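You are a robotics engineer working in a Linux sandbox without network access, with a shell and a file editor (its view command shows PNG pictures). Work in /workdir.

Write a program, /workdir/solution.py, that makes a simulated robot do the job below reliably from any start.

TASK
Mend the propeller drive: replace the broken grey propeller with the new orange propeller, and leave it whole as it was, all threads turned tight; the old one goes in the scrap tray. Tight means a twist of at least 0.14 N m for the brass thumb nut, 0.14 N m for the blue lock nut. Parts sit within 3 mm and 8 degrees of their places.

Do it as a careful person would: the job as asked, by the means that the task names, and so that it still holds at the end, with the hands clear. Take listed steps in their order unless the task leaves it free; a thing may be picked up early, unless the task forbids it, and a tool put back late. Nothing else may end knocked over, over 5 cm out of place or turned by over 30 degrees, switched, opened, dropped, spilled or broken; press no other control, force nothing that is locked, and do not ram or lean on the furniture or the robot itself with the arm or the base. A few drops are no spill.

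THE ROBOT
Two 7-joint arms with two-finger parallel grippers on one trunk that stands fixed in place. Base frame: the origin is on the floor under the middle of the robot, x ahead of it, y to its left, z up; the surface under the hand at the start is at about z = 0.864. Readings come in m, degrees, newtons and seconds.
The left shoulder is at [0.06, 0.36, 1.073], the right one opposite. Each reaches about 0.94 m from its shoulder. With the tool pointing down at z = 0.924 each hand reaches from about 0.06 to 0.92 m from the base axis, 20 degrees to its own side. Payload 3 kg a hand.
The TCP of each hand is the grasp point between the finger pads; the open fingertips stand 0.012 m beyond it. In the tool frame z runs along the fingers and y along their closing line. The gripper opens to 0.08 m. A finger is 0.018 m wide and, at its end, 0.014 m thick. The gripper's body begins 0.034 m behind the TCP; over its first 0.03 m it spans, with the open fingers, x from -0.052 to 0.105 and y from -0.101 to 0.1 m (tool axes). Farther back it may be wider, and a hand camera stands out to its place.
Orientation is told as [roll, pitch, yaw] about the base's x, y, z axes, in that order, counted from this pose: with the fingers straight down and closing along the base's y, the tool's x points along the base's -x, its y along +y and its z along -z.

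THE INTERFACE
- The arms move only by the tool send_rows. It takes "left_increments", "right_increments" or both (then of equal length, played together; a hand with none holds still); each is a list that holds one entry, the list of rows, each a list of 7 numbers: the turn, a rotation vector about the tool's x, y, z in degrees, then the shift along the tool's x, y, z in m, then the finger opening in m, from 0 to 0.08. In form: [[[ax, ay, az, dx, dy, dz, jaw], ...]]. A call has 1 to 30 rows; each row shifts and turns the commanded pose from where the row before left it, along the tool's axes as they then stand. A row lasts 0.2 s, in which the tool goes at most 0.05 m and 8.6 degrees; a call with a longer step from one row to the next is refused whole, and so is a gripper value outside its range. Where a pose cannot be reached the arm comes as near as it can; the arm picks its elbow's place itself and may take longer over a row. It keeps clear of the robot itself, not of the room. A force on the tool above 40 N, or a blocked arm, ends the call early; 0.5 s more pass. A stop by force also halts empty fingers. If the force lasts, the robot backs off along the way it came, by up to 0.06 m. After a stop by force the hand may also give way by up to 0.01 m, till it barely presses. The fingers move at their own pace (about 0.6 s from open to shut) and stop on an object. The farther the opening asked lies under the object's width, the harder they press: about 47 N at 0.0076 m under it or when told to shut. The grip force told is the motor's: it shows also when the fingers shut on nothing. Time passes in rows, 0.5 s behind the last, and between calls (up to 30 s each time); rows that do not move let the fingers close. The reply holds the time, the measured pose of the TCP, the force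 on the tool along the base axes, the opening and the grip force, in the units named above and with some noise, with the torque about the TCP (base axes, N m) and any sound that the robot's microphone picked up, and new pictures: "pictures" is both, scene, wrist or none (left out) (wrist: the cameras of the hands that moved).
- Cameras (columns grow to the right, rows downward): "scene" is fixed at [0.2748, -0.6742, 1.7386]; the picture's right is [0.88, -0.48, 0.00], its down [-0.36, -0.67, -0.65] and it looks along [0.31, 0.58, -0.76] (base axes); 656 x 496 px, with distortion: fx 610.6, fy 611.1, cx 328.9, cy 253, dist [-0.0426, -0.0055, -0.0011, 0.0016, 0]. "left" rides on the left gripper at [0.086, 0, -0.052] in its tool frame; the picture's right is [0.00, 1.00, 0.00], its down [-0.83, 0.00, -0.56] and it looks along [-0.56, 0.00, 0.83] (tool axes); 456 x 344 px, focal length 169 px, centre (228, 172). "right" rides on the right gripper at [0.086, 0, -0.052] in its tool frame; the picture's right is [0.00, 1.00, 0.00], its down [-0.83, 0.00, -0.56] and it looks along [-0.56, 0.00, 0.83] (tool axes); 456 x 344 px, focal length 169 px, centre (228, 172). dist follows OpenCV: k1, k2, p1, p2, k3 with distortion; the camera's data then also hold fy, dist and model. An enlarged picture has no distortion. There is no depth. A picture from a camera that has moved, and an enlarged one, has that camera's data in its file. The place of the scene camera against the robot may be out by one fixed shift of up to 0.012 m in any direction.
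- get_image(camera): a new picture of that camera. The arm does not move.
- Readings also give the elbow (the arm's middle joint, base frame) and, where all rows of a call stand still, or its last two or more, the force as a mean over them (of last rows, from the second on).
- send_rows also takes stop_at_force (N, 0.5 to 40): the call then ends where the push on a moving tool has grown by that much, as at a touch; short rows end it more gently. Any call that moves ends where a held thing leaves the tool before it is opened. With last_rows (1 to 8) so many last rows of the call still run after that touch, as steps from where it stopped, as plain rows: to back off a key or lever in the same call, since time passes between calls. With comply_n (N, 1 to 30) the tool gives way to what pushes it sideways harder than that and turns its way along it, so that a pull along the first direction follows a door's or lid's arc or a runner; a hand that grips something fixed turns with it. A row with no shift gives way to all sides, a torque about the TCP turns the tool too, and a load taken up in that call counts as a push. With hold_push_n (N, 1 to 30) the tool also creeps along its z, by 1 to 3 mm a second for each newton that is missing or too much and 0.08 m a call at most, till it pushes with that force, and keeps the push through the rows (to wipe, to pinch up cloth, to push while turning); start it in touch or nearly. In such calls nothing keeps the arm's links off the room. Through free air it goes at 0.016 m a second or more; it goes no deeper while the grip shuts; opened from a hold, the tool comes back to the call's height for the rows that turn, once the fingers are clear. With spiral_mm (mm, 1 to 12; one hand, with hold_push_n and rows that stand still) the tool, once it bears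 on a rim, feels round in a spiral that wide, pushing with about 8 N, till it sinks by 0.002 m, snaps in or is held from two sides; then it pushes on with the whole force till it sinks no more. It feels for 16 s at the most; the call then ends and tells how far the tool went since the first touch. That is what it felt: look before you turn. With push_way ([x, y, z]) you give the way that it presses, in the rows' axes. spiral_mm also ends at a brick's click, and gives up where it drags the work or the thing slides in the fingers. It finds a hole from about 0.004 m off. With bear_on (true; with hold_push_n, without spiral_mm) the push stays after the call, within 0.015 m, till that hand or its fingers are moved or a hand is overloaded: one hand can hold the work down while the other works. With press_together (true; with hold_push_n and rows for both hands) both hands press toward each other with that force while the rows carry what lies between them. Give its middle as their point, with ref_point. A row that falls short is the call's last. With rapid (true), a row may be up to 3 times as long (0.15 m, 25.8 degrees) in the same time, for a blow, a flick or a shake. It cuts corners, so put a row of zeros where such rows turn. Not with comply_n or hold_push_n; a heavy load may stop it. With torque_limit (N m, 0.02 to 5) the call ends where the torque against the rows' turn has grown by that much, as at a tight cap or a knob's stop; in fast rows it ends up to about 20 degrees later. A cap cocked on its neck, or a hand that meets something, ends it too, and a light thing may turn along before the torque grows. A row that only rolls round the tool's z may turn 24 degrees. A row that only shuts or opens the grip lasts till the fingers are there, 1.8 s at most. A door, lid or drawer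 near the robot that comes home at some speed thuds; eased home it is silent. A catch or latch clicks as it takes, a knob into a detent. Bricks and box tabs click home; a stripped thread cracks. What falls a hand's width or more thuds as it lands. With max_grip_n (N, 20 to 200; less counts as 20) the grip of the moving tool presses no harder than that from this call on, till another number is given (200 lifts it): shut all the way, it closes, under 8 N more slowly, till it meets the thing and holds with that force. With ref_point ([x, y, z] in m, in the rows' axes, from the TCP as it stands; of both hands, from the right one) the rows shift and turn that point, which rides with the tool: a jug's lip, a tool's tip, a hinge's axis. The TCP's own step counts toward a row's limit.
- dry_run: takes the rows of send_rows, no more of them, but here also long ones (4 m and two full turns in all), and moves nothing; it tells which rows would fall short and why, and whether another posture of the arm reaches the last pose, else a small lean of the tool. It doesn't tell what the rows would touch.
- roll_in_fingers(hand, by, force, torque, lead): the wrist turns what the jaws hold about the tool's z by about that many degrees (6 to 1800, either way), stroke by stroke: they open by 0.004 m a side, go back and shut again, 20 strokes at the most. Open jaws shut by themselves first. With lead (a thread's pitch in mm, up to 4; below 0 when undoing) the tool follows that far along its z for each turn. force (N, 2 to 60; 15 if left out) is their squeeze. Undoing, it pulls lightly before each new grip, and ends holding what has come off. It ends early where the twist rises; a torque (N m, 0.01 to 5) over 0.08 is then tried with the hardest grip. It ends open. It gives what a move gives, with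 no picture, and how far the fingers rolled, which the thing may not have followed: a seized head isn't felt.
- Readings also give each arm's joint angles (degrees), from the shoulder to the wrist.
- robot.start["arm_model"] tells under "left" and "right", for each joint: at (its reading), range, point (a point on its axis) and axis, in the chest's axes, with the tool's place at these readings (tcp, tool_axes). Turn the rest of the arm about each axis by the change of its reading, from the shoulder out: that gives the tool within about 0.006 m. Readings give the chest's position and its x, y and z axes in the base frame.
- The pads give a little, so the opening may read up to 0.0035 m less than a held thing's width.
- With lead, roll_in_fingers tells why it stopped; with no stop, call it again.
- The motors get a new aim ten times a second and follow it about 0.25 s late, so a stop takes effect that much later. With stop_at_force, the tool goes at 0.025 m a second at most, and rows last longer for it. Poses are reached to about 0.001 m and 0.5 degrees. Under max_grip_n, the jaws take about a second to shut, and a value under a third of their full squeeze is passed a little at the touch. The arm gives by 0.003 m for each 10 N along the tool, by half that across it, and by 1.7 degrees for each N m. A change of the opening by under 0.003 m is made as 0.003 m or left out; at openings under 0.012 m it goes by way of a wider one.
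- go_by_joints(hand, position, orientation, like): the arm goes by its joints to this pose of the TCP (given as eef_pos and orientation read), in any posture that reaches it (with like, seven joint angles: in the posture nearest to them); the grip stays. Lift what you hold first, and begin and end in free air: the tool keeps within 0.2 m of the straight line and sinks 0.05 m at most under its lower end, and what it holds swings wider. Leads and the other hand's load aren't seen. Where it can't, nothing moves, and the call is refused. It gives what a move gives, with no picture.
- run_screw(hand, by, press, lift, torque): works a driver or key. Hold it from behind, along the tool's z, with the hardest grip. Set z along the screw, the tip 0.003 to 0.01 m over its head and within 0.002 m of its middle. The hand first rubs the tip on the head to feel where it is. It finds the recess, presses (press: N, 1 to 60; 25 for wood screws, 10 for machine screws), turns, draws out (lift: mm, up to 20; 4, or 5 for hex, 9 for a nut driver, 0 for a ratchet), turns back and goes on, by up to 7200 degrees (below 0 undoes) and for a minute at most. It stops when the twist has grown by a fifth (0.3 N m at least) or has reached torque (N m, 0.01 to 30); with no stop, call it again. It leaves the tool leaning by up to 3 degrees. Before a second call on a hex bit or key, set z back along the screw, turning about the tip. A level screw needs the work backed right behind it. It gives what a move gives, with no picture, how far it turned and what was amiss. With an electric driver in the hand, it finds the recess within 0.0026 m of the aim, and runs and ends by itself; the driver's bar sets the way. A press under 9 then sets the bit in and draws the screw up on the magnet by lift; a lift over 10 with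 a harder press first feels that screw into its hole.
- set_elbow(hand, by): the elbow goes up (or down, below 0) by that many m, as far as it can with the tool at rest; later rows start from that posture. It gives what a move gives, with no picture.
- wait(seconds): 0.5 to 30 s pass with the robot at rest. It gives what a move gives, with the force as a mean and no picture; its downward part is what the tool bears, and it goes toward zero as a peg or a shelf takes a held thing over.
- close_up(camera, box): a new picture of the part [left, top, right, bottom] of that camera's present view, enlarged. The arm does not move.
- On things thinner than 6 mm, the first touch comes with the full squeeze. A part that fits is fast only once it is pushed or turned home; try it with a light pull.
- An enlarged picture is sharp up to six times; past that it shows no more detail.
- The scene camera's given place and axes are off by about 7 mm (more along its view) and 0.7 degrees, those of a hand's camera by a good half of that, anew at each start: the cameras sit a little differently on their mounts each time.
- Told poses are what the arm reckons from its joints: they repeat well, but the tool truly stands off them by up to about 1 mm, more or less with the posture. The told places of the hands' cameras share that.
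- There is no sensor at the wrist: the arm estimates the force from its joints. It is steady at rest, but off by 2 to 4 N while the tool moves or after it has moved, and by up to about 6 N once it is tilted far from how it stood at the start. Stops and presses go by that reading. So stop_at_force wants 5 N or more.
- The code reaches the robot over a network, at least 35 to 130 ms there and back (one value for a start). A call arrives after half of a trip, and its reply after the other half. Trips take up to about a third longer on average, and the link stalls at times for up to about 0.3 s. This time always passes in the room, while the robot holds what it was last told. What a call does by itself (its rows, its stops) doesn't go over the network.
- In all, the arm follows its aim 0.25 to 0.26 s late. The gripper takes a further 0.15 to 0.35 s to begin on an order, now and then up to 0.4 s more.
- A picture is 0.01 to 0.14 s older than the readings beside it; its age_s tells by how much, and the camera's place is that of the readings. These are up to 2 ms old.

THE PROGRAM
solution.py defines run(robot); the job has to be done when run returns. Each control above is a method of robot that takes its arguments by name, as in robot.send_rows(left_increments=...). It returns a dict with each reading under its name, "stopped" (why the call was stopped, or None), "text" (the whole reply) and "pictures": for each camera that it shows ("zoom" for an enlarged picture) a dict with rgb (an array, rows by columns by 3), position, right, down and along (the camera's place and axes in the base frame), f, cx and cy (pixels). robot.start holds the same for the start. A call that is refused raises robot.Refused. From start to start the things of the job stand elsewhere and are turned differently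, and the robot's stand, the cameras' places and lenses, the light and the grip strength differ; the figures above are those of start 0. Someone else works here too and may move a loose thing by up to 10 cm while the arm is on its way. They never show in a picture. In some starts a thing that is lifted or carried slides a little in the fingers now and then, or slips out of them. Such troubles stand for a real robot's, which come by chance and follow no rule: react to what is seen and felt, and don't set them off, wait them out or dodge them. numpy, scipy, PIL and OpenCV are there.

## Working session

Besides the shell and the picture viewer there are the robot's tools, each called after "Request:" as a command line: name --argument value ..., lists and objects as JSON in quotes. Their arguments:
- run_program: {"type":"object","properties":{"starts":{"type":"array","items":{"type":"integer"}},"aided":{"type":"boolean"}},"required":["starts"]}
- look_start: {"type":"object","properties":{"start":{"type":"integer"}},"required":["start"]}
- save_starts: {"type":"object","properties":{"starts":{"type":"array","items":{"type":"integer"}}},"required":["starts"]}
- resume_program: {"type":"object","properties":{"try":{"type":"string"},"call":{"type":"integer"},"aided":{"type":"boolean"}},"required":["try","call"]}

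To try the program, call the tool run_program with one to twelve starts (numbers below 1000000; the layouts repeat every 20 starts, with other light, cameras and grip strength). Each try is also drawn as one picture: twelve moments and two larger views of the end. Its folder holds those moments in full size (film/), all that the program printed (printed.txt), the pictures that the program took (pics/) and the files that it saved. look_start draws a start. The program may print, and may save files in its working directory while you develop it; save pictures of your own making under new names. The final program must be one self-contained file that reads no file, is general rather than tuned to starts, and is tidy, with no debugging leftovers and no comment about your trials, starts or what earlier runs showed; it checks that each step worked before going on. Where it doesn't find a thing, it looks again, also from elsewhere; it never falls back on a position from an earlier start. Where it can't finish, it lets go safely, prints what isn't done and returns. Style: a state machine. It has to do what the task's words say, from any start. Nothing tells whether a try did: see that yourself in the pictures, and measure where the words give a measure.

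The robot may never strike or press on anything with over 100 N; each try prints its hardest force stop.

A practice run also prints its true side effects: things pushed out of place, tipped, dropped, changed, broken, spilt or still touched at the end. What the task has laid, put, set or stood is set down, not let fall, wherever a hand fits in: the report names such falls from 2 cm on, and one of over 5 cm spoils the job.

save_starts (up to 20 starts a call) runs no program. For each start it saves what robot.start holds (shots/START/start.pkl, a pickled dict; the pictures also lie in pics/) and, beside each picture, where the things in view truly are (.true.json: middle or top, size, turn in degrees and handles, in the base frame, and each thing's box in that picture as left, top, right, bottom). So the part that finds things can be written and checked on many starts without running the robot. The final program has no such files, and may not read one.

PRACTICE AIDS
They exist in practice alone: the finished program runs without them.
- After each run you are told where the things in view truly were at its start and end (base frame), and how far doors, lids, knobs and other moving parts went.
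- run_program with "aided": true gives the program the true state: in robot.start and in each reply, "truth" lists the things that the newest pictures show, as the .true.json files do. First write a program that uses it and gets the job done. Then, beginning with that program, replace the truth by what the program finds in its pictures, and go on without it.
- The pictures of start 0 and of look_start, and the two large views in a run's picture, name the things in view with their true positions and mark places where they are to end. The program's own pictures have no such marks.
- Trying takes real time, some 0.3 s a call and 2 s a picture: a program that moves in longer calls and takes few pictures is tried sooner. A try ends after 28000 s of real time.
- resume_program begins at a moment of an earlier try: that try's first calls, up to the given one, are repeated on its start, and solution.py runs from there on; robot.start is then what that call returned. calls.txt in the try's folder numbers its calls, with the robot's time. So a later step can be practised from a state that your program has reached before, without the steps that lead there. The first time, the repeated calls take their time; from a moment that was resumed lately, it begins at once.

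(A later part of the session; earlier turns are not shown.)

```bash
cd /workdir && cut -c1-300 runs/016_start2/log.txt | sed -n '331,640p' | awk '{ if ($0 ~ /n12 |n1 p.*g0 J|n12$/ && 0) next; print }' | sed -e 's/send //' -e "s/{'max_grip_n': 200}//" | head -c 29000
```

```text
        TRUE new [0.63, -0.28, 0.915] -90.0 1
STATE mount new propeller call 248
  #249 t382 r n7 p[0.6293, -0.281, 1.0813] o[-3.4, -0.1, 89.7] F[-0.6, -0.1, -2.6] w0.0288 g34 J-82  
        TRUE new [0.63, -0.28, 1.073] -90.0 1
  #250 t384 r n8 p[0.6765, 0.0194, 1.082] o[-3.4, 0.0, 89.1] F[-1.7, -0.9, -2.2] w0.0288 g34 J-54  
        TRUE new [0.677, 0.02, 1.074] -91.0 1
  #251 t386 r n2 p[0.6755, 0.0191, 1.0491] o[-3.4, -0.1, 89.1] F[-2.1, -0.8, 0.0] w0.0288 g34 J-54  
        TRUE new [0.676, 0.02, 1.041] -91.0 1
  #252 t390 r n21 p[0.6751, 0.0197, 0.9901] o[-3.5, -0.1, 89.1] F[-2.4, -1.4, 4.4] w0.0288 g34 J-54 {'stop_at_force': 6} 
        TRUE new [0.675, 0.02, 0.982] -91.0 1
  #253 t391 r n1 p[0.6759, 0.0195, 0.9902] o[-3.5, -0.1, 89.1] F[0.4, -0.9, 4.7] w0.0435 g0 J-54  
        TRUE new [0.675, 0.02, 0.982] -91.0 0
  #254 t392 r n3 p[0.675, 0.0197, 1.0079] o[-3.5, -0.1, 89.1] F[-0.7, -0.2, -0.4] w0.0438 g0 J-54  
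STATE seat new propeller call 254
  #255 t394 r n1 p[0.6755, 0.02, 1.0077] o[-0.1, 0.2, 89.1] F[-1.8, -0.9, -0.7] w0.0159 g0 J-55  
  #256 t394 r n1 p[0.6755, 0.02, 1.0079] o[-0.1, 0.2, 89.1] F[-1.9, -0.8, -0.6] w0.0159 g0 J-55  
  #257 t396 r n8 p[0.6755, 0.02, 1.0005] o[-0.1, 0.2, 89.1] F[-1.2, -0.9, 0.4] w0.0159 g0 J-55 {'stop_at_force': 5} ['stopped in row 7 (right hand): TOUCH']
     TOP new propeller 0.9885 seated None shaft [0.6753 0.0197 0.976 ]
STATE next_step new propeller call 257
  #258 t398 r n5 p[0.6753, 0.0199, 1.102] o[-0.1, 0.1, 89.1] F[-0.5, -0.1, -2.6] w0.0159 g0 J-56  
  #259 t399 r n4 p[0.6753, 0.0195, 1.1026] o[0.1, -0.1, -0.5] F[-0.8, -0.3, -2.4] w0.0159 g0 J31  
  #260 t403 r n11 p[0.5006, -0.3383, 1.224] o[0.1, 0.0, 0.0] F[-1.4, -0.6, -3.1] w0.0159 g0 J9  
STATE pick_up washer call 260
  #261 t405 l n9 p[0.7772, 0.4317, 1.0831] o[-0.1, -0.1, -0.1] F[-0.3, -0.1, 2.1] w0.0414 g0 J-7  
  #262 t407 l n5 p[0.778, 0.4313, 0.9702] o[-0.1, -0.2, -0.1] F[0.0, -0.5, 2.3] w0.0414 g0 J-7  
  #263 close_up left p024_pick_up_washer
     LOCATE ring[0.25 0.7 ] [0.7769 0.4315 0.864 ] ang 0.0 col 0.91 edge 0.87
  #264 t408 l n4 p[0.7779, 0.4314, 0.9691] o[0.1, 0.2, 90.2] F[1.5, -0.8, 0.0] w0.0456 g0 J78  
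  #265 t409 l n1 p[0.7778, 0.4315, 0.9695] o[0.0, 0.2, 89.9] F[0.4, -0.6, 0.5] w0.0456 g0 J78  
  #266 t413 l n19 p[0.7777, 0.4318, 0.8784] o[0.0, 0.2, 89.9] F[0.3, -0.1, 1.0] w0.0456 g0 J76 {'stop_at_force': 5} 
  #267 t415 l n1 p[0.7778, 0.4318, 0.8785] o[0.0, 0.2, 89.9] F[0.4, 0.0, 1.0] w0.0258 g20 J76 {'max_grip_n': 20} 
        TRUE washer [0.778, 0.431, 0.867] 1.0 0
  #268 t416 l n1 p[0.7778, 0.4317, 0.8785] o[0.0, 0.2, 89.9] F[0.3, 0.0, 1.0] w0.0420 g0 J76  
        TRUE washer [0.778, 0.431, 0.866] 1.0 0
  #269 t417 l n4 p[0.7775, 0.4314, 0.8783] o[0.0, 0.1, -0.4] F[-0.2, -0.3, -0.3] w0.0420 g0 J-6  
  #270 t419 l n1 p[0.7776, 0.4313, 0.8783] o[0.0, 0.1, -0.1] F[-0.5, 1.0, 0.2] w0.0258 g34 J-6  
        TRUE washer [0.778, 0.431, 0.867] 1.0 0
  #271 t420 l n4 p[0.7773, 0.4311, 0.9036] o[0.0, 0.0, -0.1] F[-0.5, -0.1, 0.9] w0.0258 g34 J-6  
        TRUE washer [0.778, 0.431, 0.892] 1.0 0
STATE mount washer call 271
  #272 t422 l n8 p[0.7771, 0.4319, 1.0832] o[0.0, 0.1, -0.1] F[-0.4, 0.1, 0.9] w0.0258 g34 J-6  
        TRUE washer [0.778, 0.431, 1.071] 1.0 0
  #273 t424 l n4 p[0.7771, 0.4313, 1.0837] o[0.0, 0.0, -90.6] F[-1.2, -0.1, 0.6] w0.0255 g34 J-93  
        TRUE washer [0.777, 0.43, 1.071] -67.0 0
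  #274 t427 l n11 p[0.6742, 0.0208, 1.0839] o[0.0, 0.1, -91.0] F[0.2, 0.6, 0.3] w0.0255 g33 J-56  
        TRUE washer [0.674, 0.02, 1.071] -67.0 0
  #275 t428 l n2 p[0.6747, 0.0207, 1.0488] o[0.0, 0.0, -90.9] F[-0.9, 0.4, 1.5] w0.0255 g33 J-56  
        TRUE washer [0.675, 0.02, 1.037] -67.0 0
  #276 t432 l n17 p[0.6749, 0.0205, 1.003] o[0.0, 0.0, -91.0] F[-0.9, -0.2, 0.9] w0.0255 g34 J-55 {'stop_at_force': 6} ['stopped in row 17 (left hand): TOUCH']
        TRUE washer [0.675, 0.02, 0.991] -67.0 0
  #277 t433 l n1 p[0.6749, 0.0205, 1.0029] o[0.0, 0.0, -91.0] F[-1.0, -0.1, 0.6] w0.0414 g0 J-55  
  #278 t434 l n3 p[0.6746, 0.0205, 1.0227] o[0.0, 0.0, -91.0] F[-0.9, 0.2, 1.2] w0.0414 g0 J-56  
STATE seat washer call 278
  #279 t436 l n1 p[0.6746, 0.0206, 1.0231] o[0.0, 0.0, -91.0] F[-0.4, 0.2, 1.4] w0.0156 g0 J-56  
  #280 t436 l n1 p[0.6746, 0.0206, 1.0231] o[0.0, 0.0, -91.0] F[-0.5, -0.1, 1.4] w0.0156 g0 J-56  
  #281 t437 l n1 p[0.6747, 0.0206, 1.0221] o[0.0, 0.0, -91.0] F[-1.0, 0.8, 1.9] w0.0156 g0 J-56  
  #282 t440 l n13 p[0.6748, 0.0206, 1.0053] o[0.0, 0.0, -91.0] F[0.7, -0.2, 2.4] w0.0156 g0 J-56 {'stop_at_force': 5} ['stopped in row 13 (left hand): TOUCH']
        TRUE washer [0.675, 0.02, 0.99] -67.0 0
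     TOP washer 0.9933 seated 0.9934000000000001 shaft [0.6752 0.0204 0.976 ]
STATE next_step washer call 282
STATE pick_up brass thumb nut call 282
  #283 t442 l n4 p[0.6744, 0.0205, 1.0818] o[0.0, 0.0, -91.0] F[-0.3, -0.3, 1.4] w0.0156 g0 J-56  
        TRUE washer [0.675, 0.02, 0.991] -67.0 0
  #284 t443 l n4 p[0.6747, 0.0206, 1.0821] o[-0.3, 0.0, 0.4] F[-0.1, -0.1, 1.8] w0.0414 g0 J31  
  #285 t445 l n9 p[0.7765, 0.3591, 1.0822] o[-0.4, 0.0, -0.3] F[-0.7, -0.9, 1.2] w0.0414 g0 J-0  
  #286 t447 l n5 p[0.7769, 0.3597, 0.9679] o[-0.3, 0.0, -0.2] F[-1.2, 0.1, 1.1] w0.0414 g0 J-0  
  #287 close_up left p025_pick_up_brass
     LOCATE ring[-0.05 -0.75] [0.7768 0.3599 0.864 ] ang 0.0 col 0.95 edge 0.63
  #288 t448 l n4 p[0.7769, 0.3594, 0.9686] o[-0.1, 0.2, 90.7] F[0.6, 0.6, 1.4] w0.0456 g0 J85  
  #289 t449 l n1 p[0.7765, 0.3596, 0.9682] o[-0.1, 0.2, 90.1] F[0.2, 0.3, 1.6] w0.0456 g0 J85  
  #290 t453 l n19 p[0.7771, 0.3597, 0.8773] o[-0.1, 0.2, 90.2] F[0.0, -0.3, 0.2] w0.0456 g0 J84 {'stop_at_force': 5} 
  #291 t455 l n1 p[0.7771, 0.3598, 0.877] o[-0.1, 0.2, 90.2] F[0.1, -0.4, 0.2] w0.0258 g20 J84 {'max_grip_n': 20} 
        TRUE brass [0.777, 0.359, 0.87] -15.0 0
  #292 t456 l n1 p[0.7771, 0.3598, 0.877] o[-0.1, 0.2, 90.2] F[-0.1, -0.4, 0.1] w0.0417 g0 J84  
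        TRUE brass [0.777, 0.359, 0.869] -15.0 0
  #293 t457 l n4 p[0.7772, 0.3605, 0.8774] o[0.1, -0.1, -0.4] F[-0.9, -0.6, 1.0] w0.0417 g0 J1  
  #294 t459 l n1 p[0.7768, 0.3596, 0.8772] o[0.1, 0.0, -0.1] F[-0.3, -0.1, 1.2] w0.0255 g34 J1  
        TRUE brass [0.778, 0.359, 0.87] -15.0 0
  #295 t460 l n4 p[0.7767, 0.3597, 0.9024] o[0.1, 0.0, -0.1] F[0.1, 0.9, 0.0] w0.0255 g34 J1  
        TRUE brass [0.778, 0.359, 0.895] -15.0 0
STATE mount brass thumb nut call 295
  #296 t462 l n8 p[0.7766, 0.3597, 1.0817] o[0.1, 0.0, -0.1] F[0.1, 0.2, 0.9] w0.0255 g34 J1  
        TRUE brass [0.777, 0.359, 1.074] -15.0 0
  #297 t464 l n4 p[0.7766, 0.3597, 1.0821] o[0.2, -0.1, -90.2] F[-1.0, 0.2, 0.5] w0.0255 g34 J-86  
        TRUE brass [0.777, 0.358, 1.075] -105.0 0
  #298 t466 l n9 p[0.6751, 0.02, 1.082] o[0.3, 0.0, -90.7] F[1.0, -1.1, 0.9] w0.0255 g33 J-56  
        TRUE brass [0.675, 0.019, 1.075] -106.0 0
  #299 t469 l n7 p[0.6754, 0.0199, 1.0817] o[-0.1, -0.2, 69.7] F[0.1, -0.5, 2.3] w0.0255 g34 J99  
        TRUE brass [0.676, 0.02, 1.074] 55.0 0
  #300 t470 l n2 p[0.6758, 0.0198, 1.0473] o[-0.1, -0.2, 70.3] F[0.1, 1.2, 2.2] w0.0255 g34 J99  
        TRUE brass [0.676, 0.02, 1.04] 55.0 0
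  #301 t473 l n15 p[0.6749, 0.0197, 1.0138] o[0.0, -0.2, 70.3] F[0.0, 0.1, 1.5] w0.0255 g34 J99 {'stop_at_force': 6} ['stopped in row 13 (left hand): TOUCH']
        TRUE brass [0.675, 0.02, 1.006] 55.0 0
  #302 t476 l n13 p[0.6756, 0.02, 1.0127] o[-0.1, 0.1, 141.8] F[0.5, 1.4, 4.6] w0.0255 g34 J-175  
        TRUE brass [0.675, 0.02, 1.005] 127.0 0
  #303 t477 l n1 p[0.6756, 0.0197, 1.0117] o[0.0, 0.1, 142.3] F[0.3, 0.9, 3.0] w0.0414 g0 J-174  
  #304 t478 l n3 p[0.6751, 0.0192, 1.032] o[0.0, 0.1, 142.3] F[-0.3, 1.1, 1.1] w0.0414 g0 J-175  
STATE seat brass thumb nut call 304
  #305 t480 l n6 p[0.6751, 0.0196, 1.0321] o[-0.2, -0.1, -90.4] F[-0.5, 0.2, 1.6] w0.0156 g0 J-55  
  #306 t481 l n1 p[0.6753, 0.0201, 1.0318] o[-0.2, 0.0, -90.9] F[-0.7, 1.4, 1.3] w0.0156 g0 J-55  
  #307 t482 l n1 p[0.6752, 0.0201, 1.0317] o[-0.2, 0.0, -90.9] F[-0.8, 1.5, 1.4] w0.0156 g0 J-55  
  #308 t484 l n12 p[0.6753, 0.0197, 1.0233] o[-0.2, 0.0, -90.9] F[-0.8, 1.3, 2.1] w0.0156 g0 J-55 {'stop_at_force': 5} ['stopped in row 7 (left hand): TOUCH']
     TOP brass thumb nut 1.0113 seated 1.0049 shaft [0.6752 0.0204 0.976 ]
  #309 t485 l n1 p[0.6754, 0.0197, 1.0265] o[-0.2, 0.0, -90.9] F[-0.7, 1.2, 0.5] w0.0414 g0 J-55  
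  #310 t486 l n1 p[0.6753, 0.0197, 1.0264] o[-0.2, 0.0, -90.9] F[-0.7, 1.2, 0.5] w0.0414 g0 J-55  
  #311 t486 l n2 p[0.6754, 0.0196, 1.0135] o[-0.2, 0.0, -90.9] F[0.1, -0.5, 1.7] w0.0414 g0 J-55  
  #312 t488 l n7 p[0.6752, 0.0206, 1.0137] o[0.0, 0.2, 70.8] F[0.7, 0.9, 1.6] w0.0345 g0 J99  
  #313 t490 l n1 p[0.6753, 0.0201, 1.014] o[0.0, 0.2, 70.1] F[1.6, -0.2, 1.5] w0.0261 g34 J98  
  #314 t493 l n12 p[0.6755, 0.0201, 1.0128] o[-0.1, 0.1, 142.1] F[0.7, -0.3, 0.3] w0.0261 g34 J-175  
        TRUE brass [0.675, 0.02, 1.004] -161.0 0
  #315 t494 l n1 p[0.6754, 0.02, 1.0128] o[-0.1, 0.1, 142.1] F[0.1, -0.1, 0.2] w0.0351 g0 J-175  
  #316 t497 l n12 p[0.675, 0.0198, 1.0124] o[-0.1, 0.0, 70.4] F[-0.8, -0.1, 1.0] w0.0351 g0 J98  
  #317 t498 l n1 p[0.6751, 0.0197, 1.0125] o[-0.1, 0.0, 70.4] F[0.0, 0.4, 1.4] w0.0258 g34 J98  
  #318 t501 l n12 p[0.6755, 0.0202, 1.0116] o[-0.1, -0.1, 141.8] F[-0.2, 1.1, 1.1] w0.0258 g34 J-175  
        TRUE brass [0.675, 0.02, 1.003] -89.0 0
  #319 t502 l n1 p[0.6755, 0.0201, 1.0116] o[-0.1, -0.1, 141.9] F[-1.3, -0.1, 0.7] w0.0348 g0 J-175  
  #320 t505 l n12 p[0.6754, 0.0199, 1.0117] o[-0.2, 0.0, 70.5] F[-0.3, 0.5, 0.4] w0.0348 g0 J98  
  #321 t507 l n1 p[0.6751, 0.0202, 1.0116] o[-0.1, 0.0, 70.3] F[-1.3, 0.5, 0.0] w0.0255 g34 J98  
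  #322 t510 l n12 p[0.6754, 0.0202, 1.0104] o[-0.2, 0.1, 141.8] F[0.9, 1.2, 1.9] w0.0255 g34 J-175  
        TRUE brass [0.675, 0.02, 1.002] -18.0 0
  #323 t511 l n1 p[0.6754, 0.0201, 1.0103] o[-0.2, 0.1, 142.0] F[1.0, -0.5, 2.1] w0.0345 g0 J-175  
  #324 t514 l n12 p[0.6752, 0.0197, 1.0091] o[0.2, 0.0, 70.3] F[-0.1, 0.7, 1.6] w0.0345 g0 J98  
  #325 t515 l n1 p[0.6751, 0.0197, 1.0102] o[-0.2, 0.1, 70.3] F[0.4, 1.1, 3.2] w0.0261 g34 J98  
  #326 t518 l n12 p[0.6758, 0.02, 1.0091] o[-0.1, 0.3, 142.1] F[1.0, 1.5, 1.3] w0.0261 g34 J-175  
        TRUE brass [0.675, 0.02, 1.001] 54.0 0
  #327 t520 l n1 p[0.6758, 0.0199, 1.0091] o[-0.1, 0.3, 142.2] F[0.4, 0.4, 1.6] w0.0351 g0 J-175  
  #328 t523 l n12 p[0.6754, 0.0197, 1.0088] o[-0.1, 0.0, 70.4] F[-0.2, -0.3, 1.9] w0.0351 g0 J98  
  #329 t524 l n1 p[0.6748, 0.0197, 1.009] o[0.0, 0.0, 70.4] F[-1.7, 0.4, 1.9] w0.0255 g34 J98  
  #330 t527 l n12 p[0.6755, 0.0199, 1.0077] o[-0.1, 0.2, 142.1] F[-0.3, 0.5, 1.1] w0.0255 g34 J-175  
        TRUE brass [0.675, 0.02, 1.0] 126.0 0
  #331 t528 l n1 p[0.6755, 0.0198, 1.0077] o[-0.1, 0.2, 142.1] F[-0.4, -0.5, 0.9] w0.0345 g0 J-175  
  #332 t531 l n12 p[0.6753, 0.0199, 1.0078] o[-0.2, 0.0, 70.5] F[-0.4, -0.6, 0.7] w0.0345 g0 J98  
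  #333 t532 l n1 p[0.6751, 0.0199, 1.0078] o[-0.1, 0.0, 70.3] F[-2.5, 0.5, 1.7] w0.0261 g34 J98  
  #334 t535 l n12 p[0.6753, 0.0202, 1.0069] o[-0.1, 0.0, 141.9] F[1.0, 1.3, 0.8] w0.0261 g34 J-175  
        TRUE brass [0.675, 0.02, 0.999] -162.0 0
  #335 t536 l n1 p[0.6753, 0.0201, 1.0069] o[-0.2, -0.1, 142.0] F[1.0, 0.2, 0.7] w0.0351 g0 J-175  
  #336 t539 l n12 p[0.6753, 0.0202, 1.0064] o[-0.3, 0.1, 70.6] F[0.2, 0.2, 2.4] w0.0351 g0 J98  
  #337 t540 l n1 p[0.6749, 0.02, 1.0065] o[-0.2, 0.1, 69.9] F[-2.3, 1.3, 2.5] w0.0258 g34 J98  
  #338 t543 l n12 p[0.6754, 0.0201, 1.0067] o[-0.1, 0.3, 142.3] F[1.2, 1.7, 0.9] w0.0261 g34 J-175  
        TRUE brass [0.675, 0.02, 0.999] 54.0 0
  #339 t545 l n1 p[0.6755, 0.0201, 1.0067] o[0.0, -0.2, 142.3] F[0.1, 0.8, 1.1] w0.0351 g0 J-175  
  #340 t548 l n12 p[0.6754, 0.0201, 1.0064] o[-0.1, 0.0, 70.5] F[-0.1, -0.1, 1.5] w0.0351 g0 J98  
  #341 t549 l n1 p[0.675, 0.0201, 1.0064] o[0.0, 0.0, 70.4] F[-1.7, -0.1, 1.9] w0.0255 g34 J98  
  #342 t552 l n12 p[0.6755, 0.0201, 1.0068] o[0.0, 0.1, 142.4] F[1.6, 1.6, 0.8] w0.0261 g34 J-174  
  #343 t554 l n1 p[0.6755, 0.0201, 1.0068] o[0.0, 0.1, 142.4] F[0.3, 0.6, 0.7] w0.0351 g0 J-174  
  #344 t556 l n9 p[0.6754, 0.0203, 1.0061] o[-0.1, -0.2, -13.4] F[0.6, -0.9, 1.9] w0.0351 g0 J18  
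  #345 t557 l n1 p[0.6756, 0.0203, 1.0063] o[0.0, -0.2, -13.9] F[0.0, -0.5, 2.0] w0.0351 g0 J18  
  #346 t569 roll l n0 p[0.6752, 0.0204, 1.0062] o[0.0, -0.2, -21.4] F[-0.8, -0.2, 1.3] w0.0408 g0 J11 {'hand': 'left', 'by': 60, 'force': 15, 'torque': 0.17, 'lead': 1.25} ['fingers rolled: 1.0', 'strokes: 2', 'stopped: the twist at the wrist rose to the torque asked for']
  #347 t570 l n1 p[0.6752, 0.0204, 1.0062] o[0.0, -0.2, -21.4] F[-0.8, -0.1, 1.4] w0.0408 g0 J11  
  #348 t571 l n3 p[0.6752, 0.0204, 1.0265] o[0.0, -0.2, -21.4] F[-1.3, 0.5, 0.9] w0.0408 g0 J11  
  #349 t572 l n3 p[0.6752, 0.0204, 1.0262] o[0.1, 0.1, -91.0] F[-1.6, -0.5, 1.5] w0.0159 g0 J-56  
  #350 t573 l n1 p[0.6751, 0.0203, 1.0261] o[0.1, 0.0, -90.5] F[-1.1, 0.0, 1.0] w0.0159 g0 J-55  
  #351 t574 l n1 p[0.6752, 0.0204, 1.0262] o[0.1, 0.0, -90.5] F[-1.1, -0.1, 1.0] w0.0159 g0 J-55  
  #352 t576 l n9 p[0.6753, 0.0203, 1.0167] o[0.1, 0.0, -90.5] F[0.6, 1.1, 3.0] w0.0159 g0 J-55 {'stop_at_force': 5} ['stopped in row 7 (left hand): TOUCH']
     TOP brass thumb nut 1.0047 seated 1.0049 shaft [0.6752 0.0204 0.976 ]
STATE next_step brass thumb nut call 352
STATE pick_up blue lock nut call 352
  #353 t577 l n3 p[0.6746, 0.0204, 1.0817] o[0.1, 0.0, -90.5] F[0.9, 0.4, -0.3] w0.0159 g0 J-56  
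  #354 t578 l n4 p[0.6755, 0.02, 1.0825] o[-0.1, 0.0, 0.4] F[-0.8, -0.9, 1.9] w0.0399 g0 J32  
  #355 t580 l n8 p[0.7759, 0.2846, 1.0822] o[-0.3, 0.0, 0.0] F[-1.0, -0.9, 0.6] w0.0399 g0 J6  
  #356 t582 l n5 p[0.7762, 0.2845, 0.9696] o[-0.1, 0.0, 0.1] F[-0.3, 1.2, 2.4] w0.0399 g0 J7  
  #357 close_up left p026_pick_up_blue
     LOCATE ring[0.8 1.9] [0.777  0.2842 0.864 ] ang 0.0 col 0.96 edge 0.82
  #358 t583 l n4 p[0.7766, 0.2846, 0.9697] o[-0.1, -0.2, 90.6] F[-0.9, -0.7, 2.0] w0.0438 g0 J92  
  #359 t584 l n1 p[0.7766, 0.2845, 0.9696] o[-0.1, -0.3, 90.1] F[-0.6, -0.4, 0.7] w0.0438 g0 J92  
  #360 t588 l n19 p[0.7771, 0.2847, 0.8777] o[-0.1, -0.3, 90.1] F[0.2, -0.1, 1.7] w0.0438 g0 J91 {'stop_at_force': 5} 
  #361 t590 l n1 p[0.7771, 0.2847, 0.8778] o[-0.1, -0.3, 90.1] F[0.2, -0.1, 1.6] w0.0228 g21 J91 {'max_grip_n': 20} 
        TRUE blue [0.777, 0.283, 0.87] -17.0 0
  #362 t591 l n1 p[0.7771, 0.2847, 0.8778] o[-0.1, -0.3, 90.1] F[0.2, -0.1, 1.6] w0.0399 g0 J91  
        TRUE blue [0.777, 0.283, 0.869] -17.0 0
  #363 t593 l n4 p[0.7771, 0.2845, 0.8772] o[0.3, 0.2, -0.4] F[0.1, 0.5, 1.3] w0.0399 g0 J8  
  #364 t594 l n1 p[0.7769, 0.285, 0.8785] o[0.3, 0.1, 0.3] F[-0.1, 0.9, 0.9] w0.0225 g34 J8  
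        TRUE blue [0.777, 0.284, 0.87] -17.0 0
  #365 t595 l n4 p[0.7768, 0.2852, 0.9033] o[0.3, 0.1, 0.3] F[0.2, -0.3, 1.8] w0.0225 g34 J8  
        TRUE blue [0.777, 0.285, 0.894] -17.0 0
STATE mount blue lock nut call 365
  #366 t597 l n8 p[0.7772, 0.2843, 1.0821] o[0.3, 0.1, 0.3] F[-0.7, 0.6, 0.9] w0.0225 g34 J8  
        TRUE blue [0.777, 0.284, 1.073] -17.0 0
  #367 t599 l n4 p[0.7775, 0.2843, 1.0819] o[-0.1, 0.4, -90.1] F[0.7, 0.6, 1.6] w0.0225 g34 J-79  
        TRUE blue [0.777, 0.284, 1.073] -107.0 1
  #368 t601 l n8 p[0.6765, 0.0208, 1.0805] o[-0.1, 0.5, -90.6] F[-0.4, -0.6, 0.4] w0.0225 g34 J-56  
        TRUE blue [0.676, 0.021, 1.071] -107.0 1
  #369 t603 l n7 p[0.6759, 0.0202, 1.0815] o[0.2, -0.2, 69.9] F[-0.6, 0.6, 0.9] w0.0225 g34 J99  
        TRUE blue [0.676, 0.02, 1.072] 53.0 0
  #370 t604 l n2 p[0.6754, 0.0204, 1.0467] o[0.2, -0.2, 69.9] F[-0.4, 0.6, 0.5] w0.0225 g34 J99  
        TRUE blue [0.675, 0.02, 1.038] 53.0 0
  #371 t607 l n12 p[0.6753, 0.0203, 1.0267] o[0.4, -0.2, 69.9] F[-0.2, 0.7, 3.2] w0.0225 g34 J99 {'stop_at_force': 6} ['stopped in row 9 (left hand): TOUCH']
        TRUE blue [0.675, 0.02, 1.018] 53.0 0
  #372 t610 l n13 p[0.6751, 0.0206, 1.0256] o[-0.2, 0.0, 142.0] F[-0.8, -2.2, 3.1] w0.0225 g34 J-175  
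        TRUE blue [0.675, 0.02, 1.017] 126.0 0
  #373 t611 l n1 p[0.6755, 0.0213, 1.0245] o[-0.2, 0.0, 142.0] F[-0.6, -1.3, 0.0] w0.0396 g0 J-175  
  #374 t612 l n3 p[0.6753, 0.0211, 1.0452] o[-0.2, 0.0, 142.0] F[-0.2, -0.4, 2.0] w0.0396 g0 J-176  
STATE seat blue lock nut call 374
  #375 t614 l n6 p[0.6757, 0.0208, 1.0444] o[-0.1, 0.3, -90.3] F[0.2, 1.3, 2.1] w0.0156 g0 J-55  
  #376 t615 l n1 p[0.6751, 0.0206, 1.0451] o[-0.1, 0.2, -90.7] F[0.5, 1.1, 1.9] w0.0156 g0 J-55  
  #377 t615 l n1 p[0.6751, 0.0206, 1.0451] o[-0.1, 0.2, -90.7] F[0.4, 1.1, 1.8] w0.0156 g0 J-55  
  #378 t616 l n1 p[0.6754, 0.0206, 1.0441] o[-0.1, 0.2, -90.8] F[0.1, 1.3, 1.0] w0.0156 g0 J-55  
  #379 t618 l n13 p[0.6755, 0.0206, 1.0345] o[-0.1, 0.2, -90.7] F[0.1, 0.8, 1.5] w0.0156 g0 J-55 {'stop_at_force': 5} ['stopped in row 9 (left hand): TOUCH']
     TOP blue lock nut 1.0225 seated 1.016 shaft [0.6752 0.0204 0.976 ]
  #380 t620 l n1 p[0.6757, 0.0206, 1.0374] o[-0.1, 0.2, -90.7] F[-1.2, 0.7, 2.5] w0.0396 g0 J-55  
  #381 t620 l n1 p[0.6757, 0.0206, 1.0374] o[-0.1, 0.2, -90.7] F[-1.2, 0.8, 2.4] w0.0396 g0 J-55  
  #382 t621 l n2 p[0.6753, 0.0206, 1.0242] o[-0.2, 0.2, -90.7] F[1.2, 0.7, 0.1] w0.0396 g0 J-55  
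  #383 t623 l n7 p[0.6753, 0.0205, 1.0251] o[0.1, 0.0, 70.5] F[-1.4, 0.3, 1.9] w0.0315 g0 J99  
  #384 t624 l n1 p[0.6753, 0.0205, 1.0253] o[0.1, 0.0, 70.4] F[-1.3, 0.0, 2.0] w0.0231 g34 J99  
  #385 t627 l n12 p[0.6749, 0.0205, 1.0242] o[-0.1, -0.1, 142.0] F[-1.6, -0.4, 1.8] w0.0231 g34 J-176  
        TRUE blue [0.675, 0.02, 1.016] -163.0 0
  #386 t629 l n1 p[0.6749, 0.0205, 1.0242] o[-0.2, -0.1, 142.1] F[-0.5, -0.3, 1.9] w0.0321 g0 J-176  
  #387 t632 l n12 p[0.6756, 0.021, 1.0239] o[0.2, 0.1, 70.4] F[0.0, 0.1, 1.4] w0.0321 g0 J98  
  #388 t633 l n1 p[0.6751, 0.0206, 1.0237] o[0.2, 0.1, 70.4] F[-1.5, 0.8, 1.1] w0.0228 g34 J98  
  #389 t636 l n12 p[0.6752, 0.0205, 1.0226] o[-0.1, 0.0, 142.0] F[-0.9, 0.0, 1.9] w0.0228 g34 J-175  
        TRUE blue [0.675, 0.02, 1.015] -91.0 0
  #390 t637 l n1 p[0.6755, 0.0208, 1.0228] o[-0.2, 0.0, 142.1] F[0.2, -0.2, 1.7] w0.0318 g0 J-175  
  #391 t640 l n12 p[0.6756, 0.0204, 1.0225] o[0.0, 0.1, 70.8] F[-1.3, 0.4, 1.3] w0.0318 g0 J99  
  #392 t641 l n1 p[0.6756, 0.0211, 1.0227] o[0.0, 0.0, 70.2] F[-2.8, 2.2, 2.2] w0.0225 g34 J98  
  #393 t644 l n12 p[0.6746, 0.0206, 1.0215] o[-0.2, -0.1, 141.7] F[-2.2, 0.0, 1.7] w0.0225 g34 J-176  
        TRUE blue [0.675, 0.02, 1.014] -20.0 0
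  #394 t646 l n1 p[0.6746, 0.0206, 1.0216] o[-0.3, -0.1, 141.6] F[1.1, -0.1, 1.7] w0.0315 g0 J-176  
        TRUE blue [0.675, 0.02, 1.013] -20.0 0
  #395 t649 l n12 p[0.6756, 0.0207, 1.0211] o[0.0, -0.2, 70.7] F[-0.9, -0.1, 1.0] w0.0315 g0 J98  
  #396 t650 l n1 p[0.6754, 0.0209, 1.0216] o[0.0, -0.3, 70.4] F[-2.7, 2.2, 1.6] w0.0231 g34 J98  
  #397 t653 l n12 p[0.6746, 0.0207, 1.0205] o[-0.1, -0.2, 141.6] F[-4.9, 1.5, 0.4] w0.0231 g34 J-176  
        TRUE blue [0.675, 0.02, 1.012] 51.0 0
  #398 t654 l n1 p[0.6746, 0.0207, 1.0205] o[-0.1, -0.2, 141.5] F[-0.6, 1.4, 0.4] w0.0321 g0 J-177  
  #399 t657 l n12 p[0.6757, 0.02, 1.02] o[0.1, 0.1, 70.4] F[0.3, 0.7, 0.3] w0.0321 g0 J97  
  #400 t658 l n1 p[0.6754, 0.0204, 1.0204] o[0.3, 0.2, 70.2] F[-2.7, 1.2, 1.0] w0.0228 g34 J97  
  #401 t661 l n12 p[0.675, 0.0206, 1.0193] o[-0.2, 0.0, 142.0] F[-2.1, 1.5, 2.8] w0.0228 g34 J-177  
        TRUE blue [0.675, 0.02, 1.012] 124.0 0
  #402 t662 l n1 p[0.6758, 0.0213, 1.0191] o[-0.1, 0.0, 142.0] F[-0.8, -0.9, 1.8] w0.0318 g0 J-177  
  #403 t665 l n12 p[0.676, 0.0213, 1.0186] o[0.0, 0.1, 70.7] F[-1.3, -0.1, 1.7] w0.0318 g0 J97  
  #404 t667 l n1 p[0.6755, 0.0211, 1.0189] o[0.0, 0.1, 70.0] F[-2.1, 1.0, 0.9] w0.0231 g34 J97  
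  #405 t670 l n12 p[0.6745, 0.0208, 1.0178] o[0.1, 0.0, 141.7] F[-4.3, 1.3, 1.5] w0.0231 g34 J-177  
        TRUE blue [0.675, 0.02, 1.011] -164.0 0
  #406 t671 l n1 p[0.6754, 0.0208, 1.0177] o[0.1, -0.1, 142.2] F[-0.6, 0.9, 0.8] w0.0321 g0 J-177  
  #407 t674 l n12 p[0.6755, 0.021, 1.0175] o[-0.1, 0.1, 70.6] F[-0.4, 0.2, 1.6] w0.0321 g0 J98  
  #408 t675 l n1 p[0.6754, 0.0211, 1.0174] o[-0.1, 0.1, 70.0] F[-1.6, 0.8, 1.0] w0.0231 g34 J97  
  #409 t678 l n12 p[0.6751, 0.0201, 1.0183] o[0.0, -0.1, 142.3] F[0.7, -1.2, 0.8] w0.0231 g34 J-177  
        TRUE blue [0.675, 0.02, 1.01] 51.0 0
  #410 t679 l n1 p[0.6757, 0.0207, 1.0181] o[0.0, -0.1, 142.3] F[-1.1, 0.0, 1.5] w0.0321 g0 J-177  
        TRUE blue [0.675, 0.02, 1.01] 52.0 0
  #411 t682 l n12 p[0.6753, 0.0206, 1.0181] o[0.1, 0.0, 70.5] F[-1.2, 0.7, 0.7] w0.0321 g0 J97  
  #412 t683 l n1 p[0.6754, 0.021, 1.018] o[0.1, 0.0, 70.2] F[-1.9, -0.6, 0.7] w0.0228 g34 J97  
  #413 t686 l n12 p[0.6752, 0.0201, 1.0183] o[0.0, -0.1, 142.5] F[-1.9, 1.1, 1.7] w0.0231 g35 J-177  
        TRUE blue [0.675, 0.02, 1.01] 51.0 0
  #414 t688 l n1 p[0.6755, 0.0205, 1.0182] o[0.1, -0.1, 142.0] F[-1.1, 0.5, 1.4] w0.0321 g0 J-177  
  #415 t690 l n9 p[0.6761, 0.0207, 1.0175] o[0.0, 0.0, -13.4] F[-0.1, 0.5, 1.3] w0.0321 g0 J17  
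  #416 t691 l n1 p[0.6761, 0.0205, 1.0174] o[0.0, 0.1, -13.9] F[-1.2, -0.4, 1.2] w0.0321 g0 J17  
  #417 t703 roll l n0 p[0.6765, 0.0197, 1.0171] o[0.0, 0.1, -24.6] F[-1.0, 0.5, 0.2] w0.0369 g0 J6 {'hand': 'left', 'by': 60, 'force': 15, 'torque': 0.17, 'lead': 1.25} ['fingers rolled: 2.0', 'strokes: 2', 'stopped: the twist at the wrist rose to the torque asked for']
        TRUE blue [0.675, 0.02, 1.01] 52.0 0
  #418 t704 l n1 p[0.6765, 0.0197, 1.0171] o[0.0, 0.1, -24.6] F[-0.9, 0.6, 0.2] w0.0399 g0 J6  
  #419 t706 l n3 p[0.6749, 0.0207, 1.0372] o[0.0, 0.1, -24.6] F[-0.1, 1.3, 0.6] w0.0399 g0 J6  
  #420 t707 l n3 p[0.6752, 0.0203, 1.0376] o[-0.2, -0.1, -91.1] F[0.2, 0.9, 1.3] w0.0159 g0 J-57  
  #421 t708 l n1 p[0.6751, 0.0203, 1.0376] o[-0.2, -0.1, -90.6] F[-0.1, 1.0, 1.5] w0.0159 g0 J-57  
  #422 t708 l n1 p[0.6751, 0.0203, 1.0377] o[-0.2, -0.1, -90.6] F[-0.2, 0.9, 1.5] w0.0159 g0 J-57  
  #423 t710 l n9 p[0.6751, 0.0203, 1.028] o[-0.2, -0.1, -90.6] F[0.2, 0.3, 2.1] w0.0159 g0 J-57 {'stop_at_force': 5} ['stopped in row 8 (left hand): TOUCH']
     TOP blue lock nut 1.0160 seated 1.016 shaft [0.6752 0.0204 0.976 ]
STATE next_step blue lock nut call 423
STATE pick_up spinner cone call 423
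  #424 t712 l n3 p[0.6751, 0.0204, 1.0817] o[-0.2, -0.1, -90.6] F[0.4, 0.5, 1.0] w0.0159 g0 J-57  
  #425 t715 l n16 p[0.6647, 0.6203, 1.0827] o[0.1, -0.4, -89.8] F[0.2, -1.1, 0.4] w0.0795 g0 J-114  
  #426 t717 l n5 p[0.6648, 0.6211, 0.9686] o[0.2, 0.1, -89.2] F[-1.3, -0.3, 0.9] w0.0795 g0 J-113  
        TRUE cone [0.615, 0.582, 0.901] -81.0 0
  #427 close_up left p027_pick_up_spinner
        TRUE cone [0.612, 0.58, 0.901] -79.0 0
     LOCATE CONE_SHAPE [0.6173 0.5889 0.8626] ang 0.0 col 0.39 edge 0.40
  #428 t719 l n7 p[0.6648, 0.6208, 1.1334] o[0.2, 0.1, -89.2] F[-0.8, 0.1, 0.5] w0.0795 g0 J-113  
        TRUE cone [0.604, 0.574, 0.901] -78.0 0
  #429 t720 l n4 p[0.6651, 0.6204, 1.1338] o[0.4, 0.1, 0.7] F[-1.3, -1.3, 0.4] w0.0795 g0 J-24  
  #430 t721 l n1 p[0.6248, 0.6204, 1.1344] o[0.4, 0.0, 0.1] F[-0.5, 1.0, 1.7] w0.0795 g0 J-26  
  #431 get_image left p028_pick_up_spinner
     LOCATE CONE_SHAPE [0.605  0.5737 0.864 ] ang 0.0 col 0.91 edge 0.88
  #432 t723 l n4 p[0.6252, 0.6198, 1.1336] o[-0.2, 0.3, -89.8] F[-1.2, 0.8, 1.0] w0.0795 g0 J-115  
  #433 t724 l n2 p[0.605, 0.5736, 1.082] o[-0.1, 0.4, -89.2] F[-0.4, -0.4, 0.6] w0.0795 g0 J-110  
  #434 t725 l n5 p[0.6052, 0.5738, 0.9695] o[-0.1, 0.3, -89.2] F[-0.1, 0.5, 1.8] w0.0795 g0 J-111  
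  #435 close_up left p029_pick_up_spinner
     LOCATE CONE_SHAPE [0.6039 0.5744 0.8642] ang 0.0 col 0.56 edge 0.93
     SLOT 99.8 0.61
  #436 t727 l n5 p[0.6047, 0.5741, 0.9689] o[-0.1, -0.1, 10.0] F[-0.4, -0.1, 0.3] w0.0795 g0 J-14  
  #437 t728 l n1 p[0.6039, 0.5746, 0.969] o[-0.1, -0.1, 9.5] F[0.4, -1.1, 0.5] w0.0795 g0 J-15  
  #438 t731 l n13 p[0.6039, 0.5743, 0.9077] o[-0.1, -0.1, 9.5] F[1.1, 0.0, 1.1] w0.0795 g0 J-16 {'stop_at_force': 5} 
  #439 t733 l n1 p[0.6033, 0.574, 0.9077] o[0.0, -0.2, 9.6] F[1.0, 0.9, 0.2] w0.0510 g18 J-16 {'max_grip_n': 20} 
        TRUE cone [0.603, 0.573, 0.901] -78.0 0
  #440 t734 l n1 p[0.6034, 0.574, 0.9077] o[0.0, -0.2, 9.5] F[1.0, 0.9, 0.3] w0.0801 g0 J-16  
  #441 t735 l n4 p[0.6033, 0.574, 0.9073] o[-0.1, 0.2, -80.9] F[-0.2, 0.0, -0.9] w0.0801 g0 J-102  
  #442 t737 l n6 p[0.6038, 0.5742, 0.9036] o[-0.1, 0.2, -80.4] F[-0.1, 0.1, 1.1] w0.0801 g0 J-101 {'stop_at_force': 5} ['stopped in row 5 (left hand): TOUCH']
  #443 t738 l n1 p[0.6037, 0.5741, 0.9039] o[-0.1, 0.2, -80.4] F[-0.4, 0.5, -0.2] w0.0501 g34 J-101  
        TRUE cone [0.604, 0.573, 0.901] -78.0 0
  #444 t740 l n4 p[0.6034, 0.5739, 0.9287] o[-0.1, 0.2, -80.4] F[-0.7, -0.8, 1.1] w0.0501 g34 J-101  
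        TRUE cone [0.604, 0.573, 0.926] -78.0 0
STATE mount spinner cone call 444
  #445 t742 l n7 p[0.6035, 0.5743, 1.082] o[-0.2, 0.2, -80.4] F[-0.4, -0.5, 0.7] w0.0498 g32 J-102  
        TRUE cone [0.604, 0.574, 1.078] -77.0 1
  #446 t745 l n14 p[0.6745, 0.0205, 1.0825] o[0.2, -0.1, -90.9] F[0.2, 0.1, 2.1] w0.0495 g32 J-56  
        TRUE cone [0.674, 0.02, 1.078] -86.0 0
  #447 t746 l n1 p[0.6743, 0.0201, 1.0744] o[0.2, -0.2, -90.9] F[0.0, 0.6, 1.1] w0.0495 g32 J-56  
        TRUE cone [0.674, 0.019, 1.069] -86.0 1
  #448 t747 l n4 p[0.6748, 0.02, 1.0452] o[-0.3, 0.1, -90.8] F[0.2, 0.1, 0.7] w0.0534 g34 J-56  
        TRUE cone [0.675, 0.019, 1.04] -86.0 0
  #449 t750 l n12 p[0.6752, 0.0201, 1.0195] o[-0.2, 0.1, -90.8] F[0.5, -0.5, 2.2] w0.0534 g34 J-56 {'stop_at_force': 6} ['stopped in row 12 (left hand): TOUCH']
        TRUE cone [0.675, 0.019, 1.014] -86.0 0
  #450 t751 l n1 p[0.6752, 0.0201, 1.0194] o[-0.2, 0.1, -90.8] F[-0.4, -0.1, 4.8] w0.0534 g34 J-56  
  #451 t752 l n1 p[0.6752, 0.02, 1.0194] o[-0.1, 0.1, -90.8] F[-1.0, 0.4, 7.9] w0.0534 g34 J-56  
  #452 t752 l n1 p[0.6751, 0.0201, 1.0193] o[0.0, 0.0, -90.8] F[0.0, -0.9, 10.8] w0.0534 g34 J-56  
  #453 t753 l n1 p[0.6753, 0.02, 1.0193] o[-0.1, 0.0, -90.8] F[-2.3, 0.5, 14.8] w0.0534 g35 J-56  
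  #454 t754 l n1 p[0.6753, 0.0201, 1.0192] o[0.1, -0.1, -90.8] F[-1.1, 0.2, 17.2] w0.0534 g34 J-56  
  #455 t755 l n1 p[0.6753, 0.02, 1.0191] o[0.2, -0.1, -90.8] F[-2.0, 0.7, 20.8] w0.0534 g34 J-55  
  #456 t756 l n1 p[0.6754, 0.0206, 1.0184] o[0.0, -0.1, -90.8] F[-4.7, 4.3, 22.5] w0.0534 g34 J-56  ['heard: snap']
        TRUE cone [0.675, 0.02, 1.013] -86.0 0
  #457 t757 l n4 p[0.6754, 0.0206, 1.0184] o[-0.1, 0.2, -90.8] F[2.2, 1.9, -0.6] w0.0534 g34 J-55  
  #458 t758 l n1 p[0.6745, 0.0196, 1.0192] o[-0.1, 0.2, -90.8] F[0.0, 0.4, 1.3] w0.0795 g0 J-55  
  #459 t759 l n3 p[0.6746, 0.0201, 1.0397] o[-0.1, 0.1, -90.9] F[-1.0, -0.7, 0.9] w0.0795 g0 J-56  
```

```bash
cd /workdir && tail -8 runs/016_start2/log.txt | cut -c1-250; grep -n "pick_up_new\|LOCATE NEW\|^lens\|STATE\|SETBACK" runs/016_start3/log.txt | cut -c1-200 | tail -50; ls runs/016_start3 | head -80; cat dev.py; sed -n 1,5p runs/016_start3/calls.txt
```

```text
STATE next_step spinner cone call 463
STATE clear None call 463
  #464 t766 send l n4 p[0.6752, 0.0203, 1.1024] o[-0.1, 0.1, -90.9] F[-0.3, -0.1, 0.4] w0.0795 g0 J-56  
  #465 t768 send l n4 p[0.6752, 0.0204, 1.1021] o[-0.2, 0.3, 0.1] F[0.3, -0.6, 0.2] w0.0795 g0 J31  
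  #466 t770 send l n10 p[0.5001, 0.34, 1.224] o[-0.3, 0.2, -0.2] F[0.2, -0.2, 1.9] w0.0795 g0 J3  
  #467 t772 send r n1 p[0.4996, -0.3393, 1.224] o[0.1, 0.0, 0.0] F[-1.3, 1.0, -1.8] w0.0159 g0 J8  
  #468 t772 send r n1 p[0.4996, -0.3393, 1.224] o[0.1, 0.0, 0.0] F[-1.4, 1.1, -1.8] w0.0159 g0 J8  
lens [array([ 6.2,  1.1, -6.4]), array([-4.4,  1.9,  0.6])]
354:     LOCATE NEW_SHAPE [ 0.6328 -0.2808  0.8863] ang 90.2 col 0.50 edge 0.60
357:  #263 close_up right p027_pick_up_new
358:     LOCATE NEW_SHAPE [ 0.632  -0.2785  0.8809] ang 89.9 col 0.77 edge 0.59
362:  #267 close_up right p028_pick_up_new
363:     LOCATE NEW_SHAPE [ 0.6316 -0.2811  0.8859] ang 90.0 col 0.83 edge 0.66
366:  #270 close_up right p029_pick_up_new
367:     LOCATE NEW_SHAPE [ 0.629  -0.281   0.8794] ang 89.8 col 0.55 edge 0.61
370:  #273 close_up right p030_pick_up_new
371:     LOCATE NEW_SHAPE [ 0.632  -0.2797  0.8826] ang 89.8 col 0.74 edge 0.61
377:STATE mount new propeller call 277
389:STATE seat new propeller call 283
402:SETBACK the fingers missed the new propeller
403:STATE recover new propeller call 291
415:     LOCATE NEW_SHAPE [0.7643 0.0078 0.864 ] ang 81.3 col 0.24 edge 0.24
418:     LOCATE NEW_SHAPE [0.7626 0.0077 0.864 ] ang 82.4 col 0.30 edge 0.19
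421:     LOCATE NEW_SHAPE [0.7603 0.0162 0.864 ] ang 83.7 col 0.31 edge 0.20
424:     LOCATE NEW_SHAPE [ 0.7315 -0.1028  0.864 ] ang 70.4 col 0.31 edge 0.15
427:     LOCATE NEW_SHAPE [0.7621 0.0103 0.864 ] ang 87.2 col 0.37 edge 0.24
428:SETBACK the new propeller is nowhere in sight
429:STATE recover new propeller call 309
442:     LOCATE NEW_SHAPE [0.7621 0.0387 0.864 ] ang 92.1 col 0.34 edge 0.16
445:     LOCATE NEW_SHAPE [0.7719 0.0107 0.864 ] ang 77.0 col 0.31 edge 0.18
448:     LOCATE NEW_SHAPE [0.7599 0.0169 0.864 ] ang 83.7 col 0.29 edge 0.18
451:     LOCATE NEW_SHAPE [ 0.738  -0.0951  0.864 ] ang 73.2 col 0.29 edge 0.16
454:     LOCATE NEW_SHAPE [0.7715 0.0278 0.864 ] ang 85.9 col 0.56 edge 0.18
455:SETBACK the new propeller is nowhere in sight
456:STATE recover new propeller call 328
469:     LOCATE NEW_SHAPE [0.7641 0.0073 0.864 ] ang 80.9 col 0.19 edge 0.25
472:     LOCATE NEW_SHAPE [0.7768 0.0194 0.864 ] ang 74.6 col 0.27 edge 0.20
475:     LOCATE NEW_SHAPE [0.7604 0.016  0.864 ] ang 83.7 col 0.30 edge 0.18
478:     LOCATE NEW_SHAPE [ 0.7326 -0.0989  0.864 ] ang 70.6 col 0.29 edge 0.15
481:     LOCATE NEW_SHAPE [0.7713 0.0278 0.864 ] ang 86.1 col 0.57 edge 0.18
482:SETBACK the new propeller is nowhere in sight
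483:STATE recover new propeller call 347
496:     LOCATE NEW_SHAPE [0.7641 0.0073 0.864 ] ang 80.9 col 0.21 edge 0.22
499:     LOCATE NEW_SHAPE [0.7617 0.0079 0.864 ] ang 82.5 col 0.31 edge 0.18
502:     LOCATE NEW_SHAPE [0.7601 0.0164 0.864 ] ang 83.7 col 0.30 edge 0.18
505:     LOCATE NEW_SHAPE [ 0.7326 -0.0994  0.864 ] ang 70.9 col 0.30 edge 0.14
508:     LOCATE NEW_SHAPE [0.7706 0.0332 0.864 ] ang 90.8 col 0.33 edge 0.26
509:SETBACK the new propeller is nowhere in sight
510:STATE recover new propeller call 366
523:     LOCATE NEW_SHAPE [0.7643 0.0071 0.864 ] ang 81.3 col 0.22 edge 0.24
526:     LOCATE NEW_SHAPE [0.7623 0.0082 0.864 ] ang 82.6 col 0.31 edge 0.19
529:     LOCATE NEW_SHAPE [0.7601 0.0162 0.864 ] ang 83.8 col 0.31 edge 0.19
532:     LOCATE NEW_SHAPE [ 0.7328 -0.1     0.864 ] ang 70.7 col 0.29 edge 0.15
535:     LOCATE NEW_SHAPE [0.7711 0.0294 0.864 ] ang 85.9 col 0.56 edge 0.17
536:SETBACK the new propeller is nowhere in sight
537:STATE give_up new propeller call 385
538:STATE clear new propeller call 385
543:lens [array([-0.8,  2.1, -5.8]), array([-7.8, -2.3, 12.9])]
calls.txt
film
film.png
log.txt
p001_survey.pkl
p002_survey.pkl
p003_measure.pkl
p004_measure.pkl
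p005_measure.pkl
p006_measure.pkl
p007_measure.pkl
p008_park_spinner.pkl
p009_park_spinner.pkl
p010_park_blue.pkl
p011_park_blue.pkl
p012_park_brass.pkl
p013_park_brass.pkl
p014_park_washer.pkl
p015_park_washer.pkl
p016_scrap_old.pkl
p017_scrap_old.pkl
p018_scrap_old.pkl
p019_scrap_old.pkl
p020_pick_up_new.pkl
p021_pick_up_new.pkl
p022_pick_up_new.pkl
p023_recover_new.pkl
p024_recover_new.pkl
p025_pick_up_new.pkl
p026_pick_up_new.pkl
p027_pick_up_new.pkl
p028_pick_up_new.pkl
p029_pick_up_new.pkl
p030_pick_up_new.pkl
p031_recover_new.pkl
p032_recover_new.pkl
p033_recover_new.pkl
p034_recover_new.pkl
p035_recover_new.pkl
p036_recover_new.pkl
p037_recover_new.pkl
p038_recover_new.pkl
p039_recover_new.pkl
p040_recover_new.pkl
p041_recover_new.pkl
p042_recover_new.pkl
p043_recover_new.pkl
p044_recover_new.pkl
p045_recover_new.pkl
p046_recover_new.pkl
p047_recover_new.pkl
p048_recover_new.pkl
p049_recover_new.pkl
p050_recover_new.pkl
p051_recover_new.pkl
p052_recover_new.pkl
p053_recover_new.pkl
p054_recover_new.pkl
p055_recover_new.pkl
pics
printed.txt
solution.py
import pickle, numpy as np, cv2, glob
def load(p): return pickle.load(open(p if p.endswith('.pkl') else p+'.pkl','rb'))
def things(d):
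    t=d['truth']
    if isinstance(t,dict): t=t.get('things',t)
    return t or []
def T(d,n):
    for a in things(d):
        if n in a['name']: return a
def proj(c,P):
    d=np.asarray(P,float)-c['position']; z=d@c['along']
    return np.stack([c['cx']+c['f']*(d@c['right'])/z, c['cy']+c['f']*(d@c['down'])/z],-1)
def plan(c,z,x0,x1,y0,y1,res,img=None):
    xs=np.arange(x1,x0,-res); ys=np.arange(y1,y0,-res)
    P=np.stack(np.broadcast_arrays(xs[:,None],ys[None,:],z),-1)
    uv=proj(c,P).astype(np.float32)-0.5
    return cv2.remap(c['rgb'] if img is None else img,uv[...,0],uv[...,1],cv2.INTER_LINEAR)
1 1.2 s send_rows
2 2.4 s send_rows
3 2.5 s get_image
4 2.6 s get_image
5 8.9 s send_rows
```

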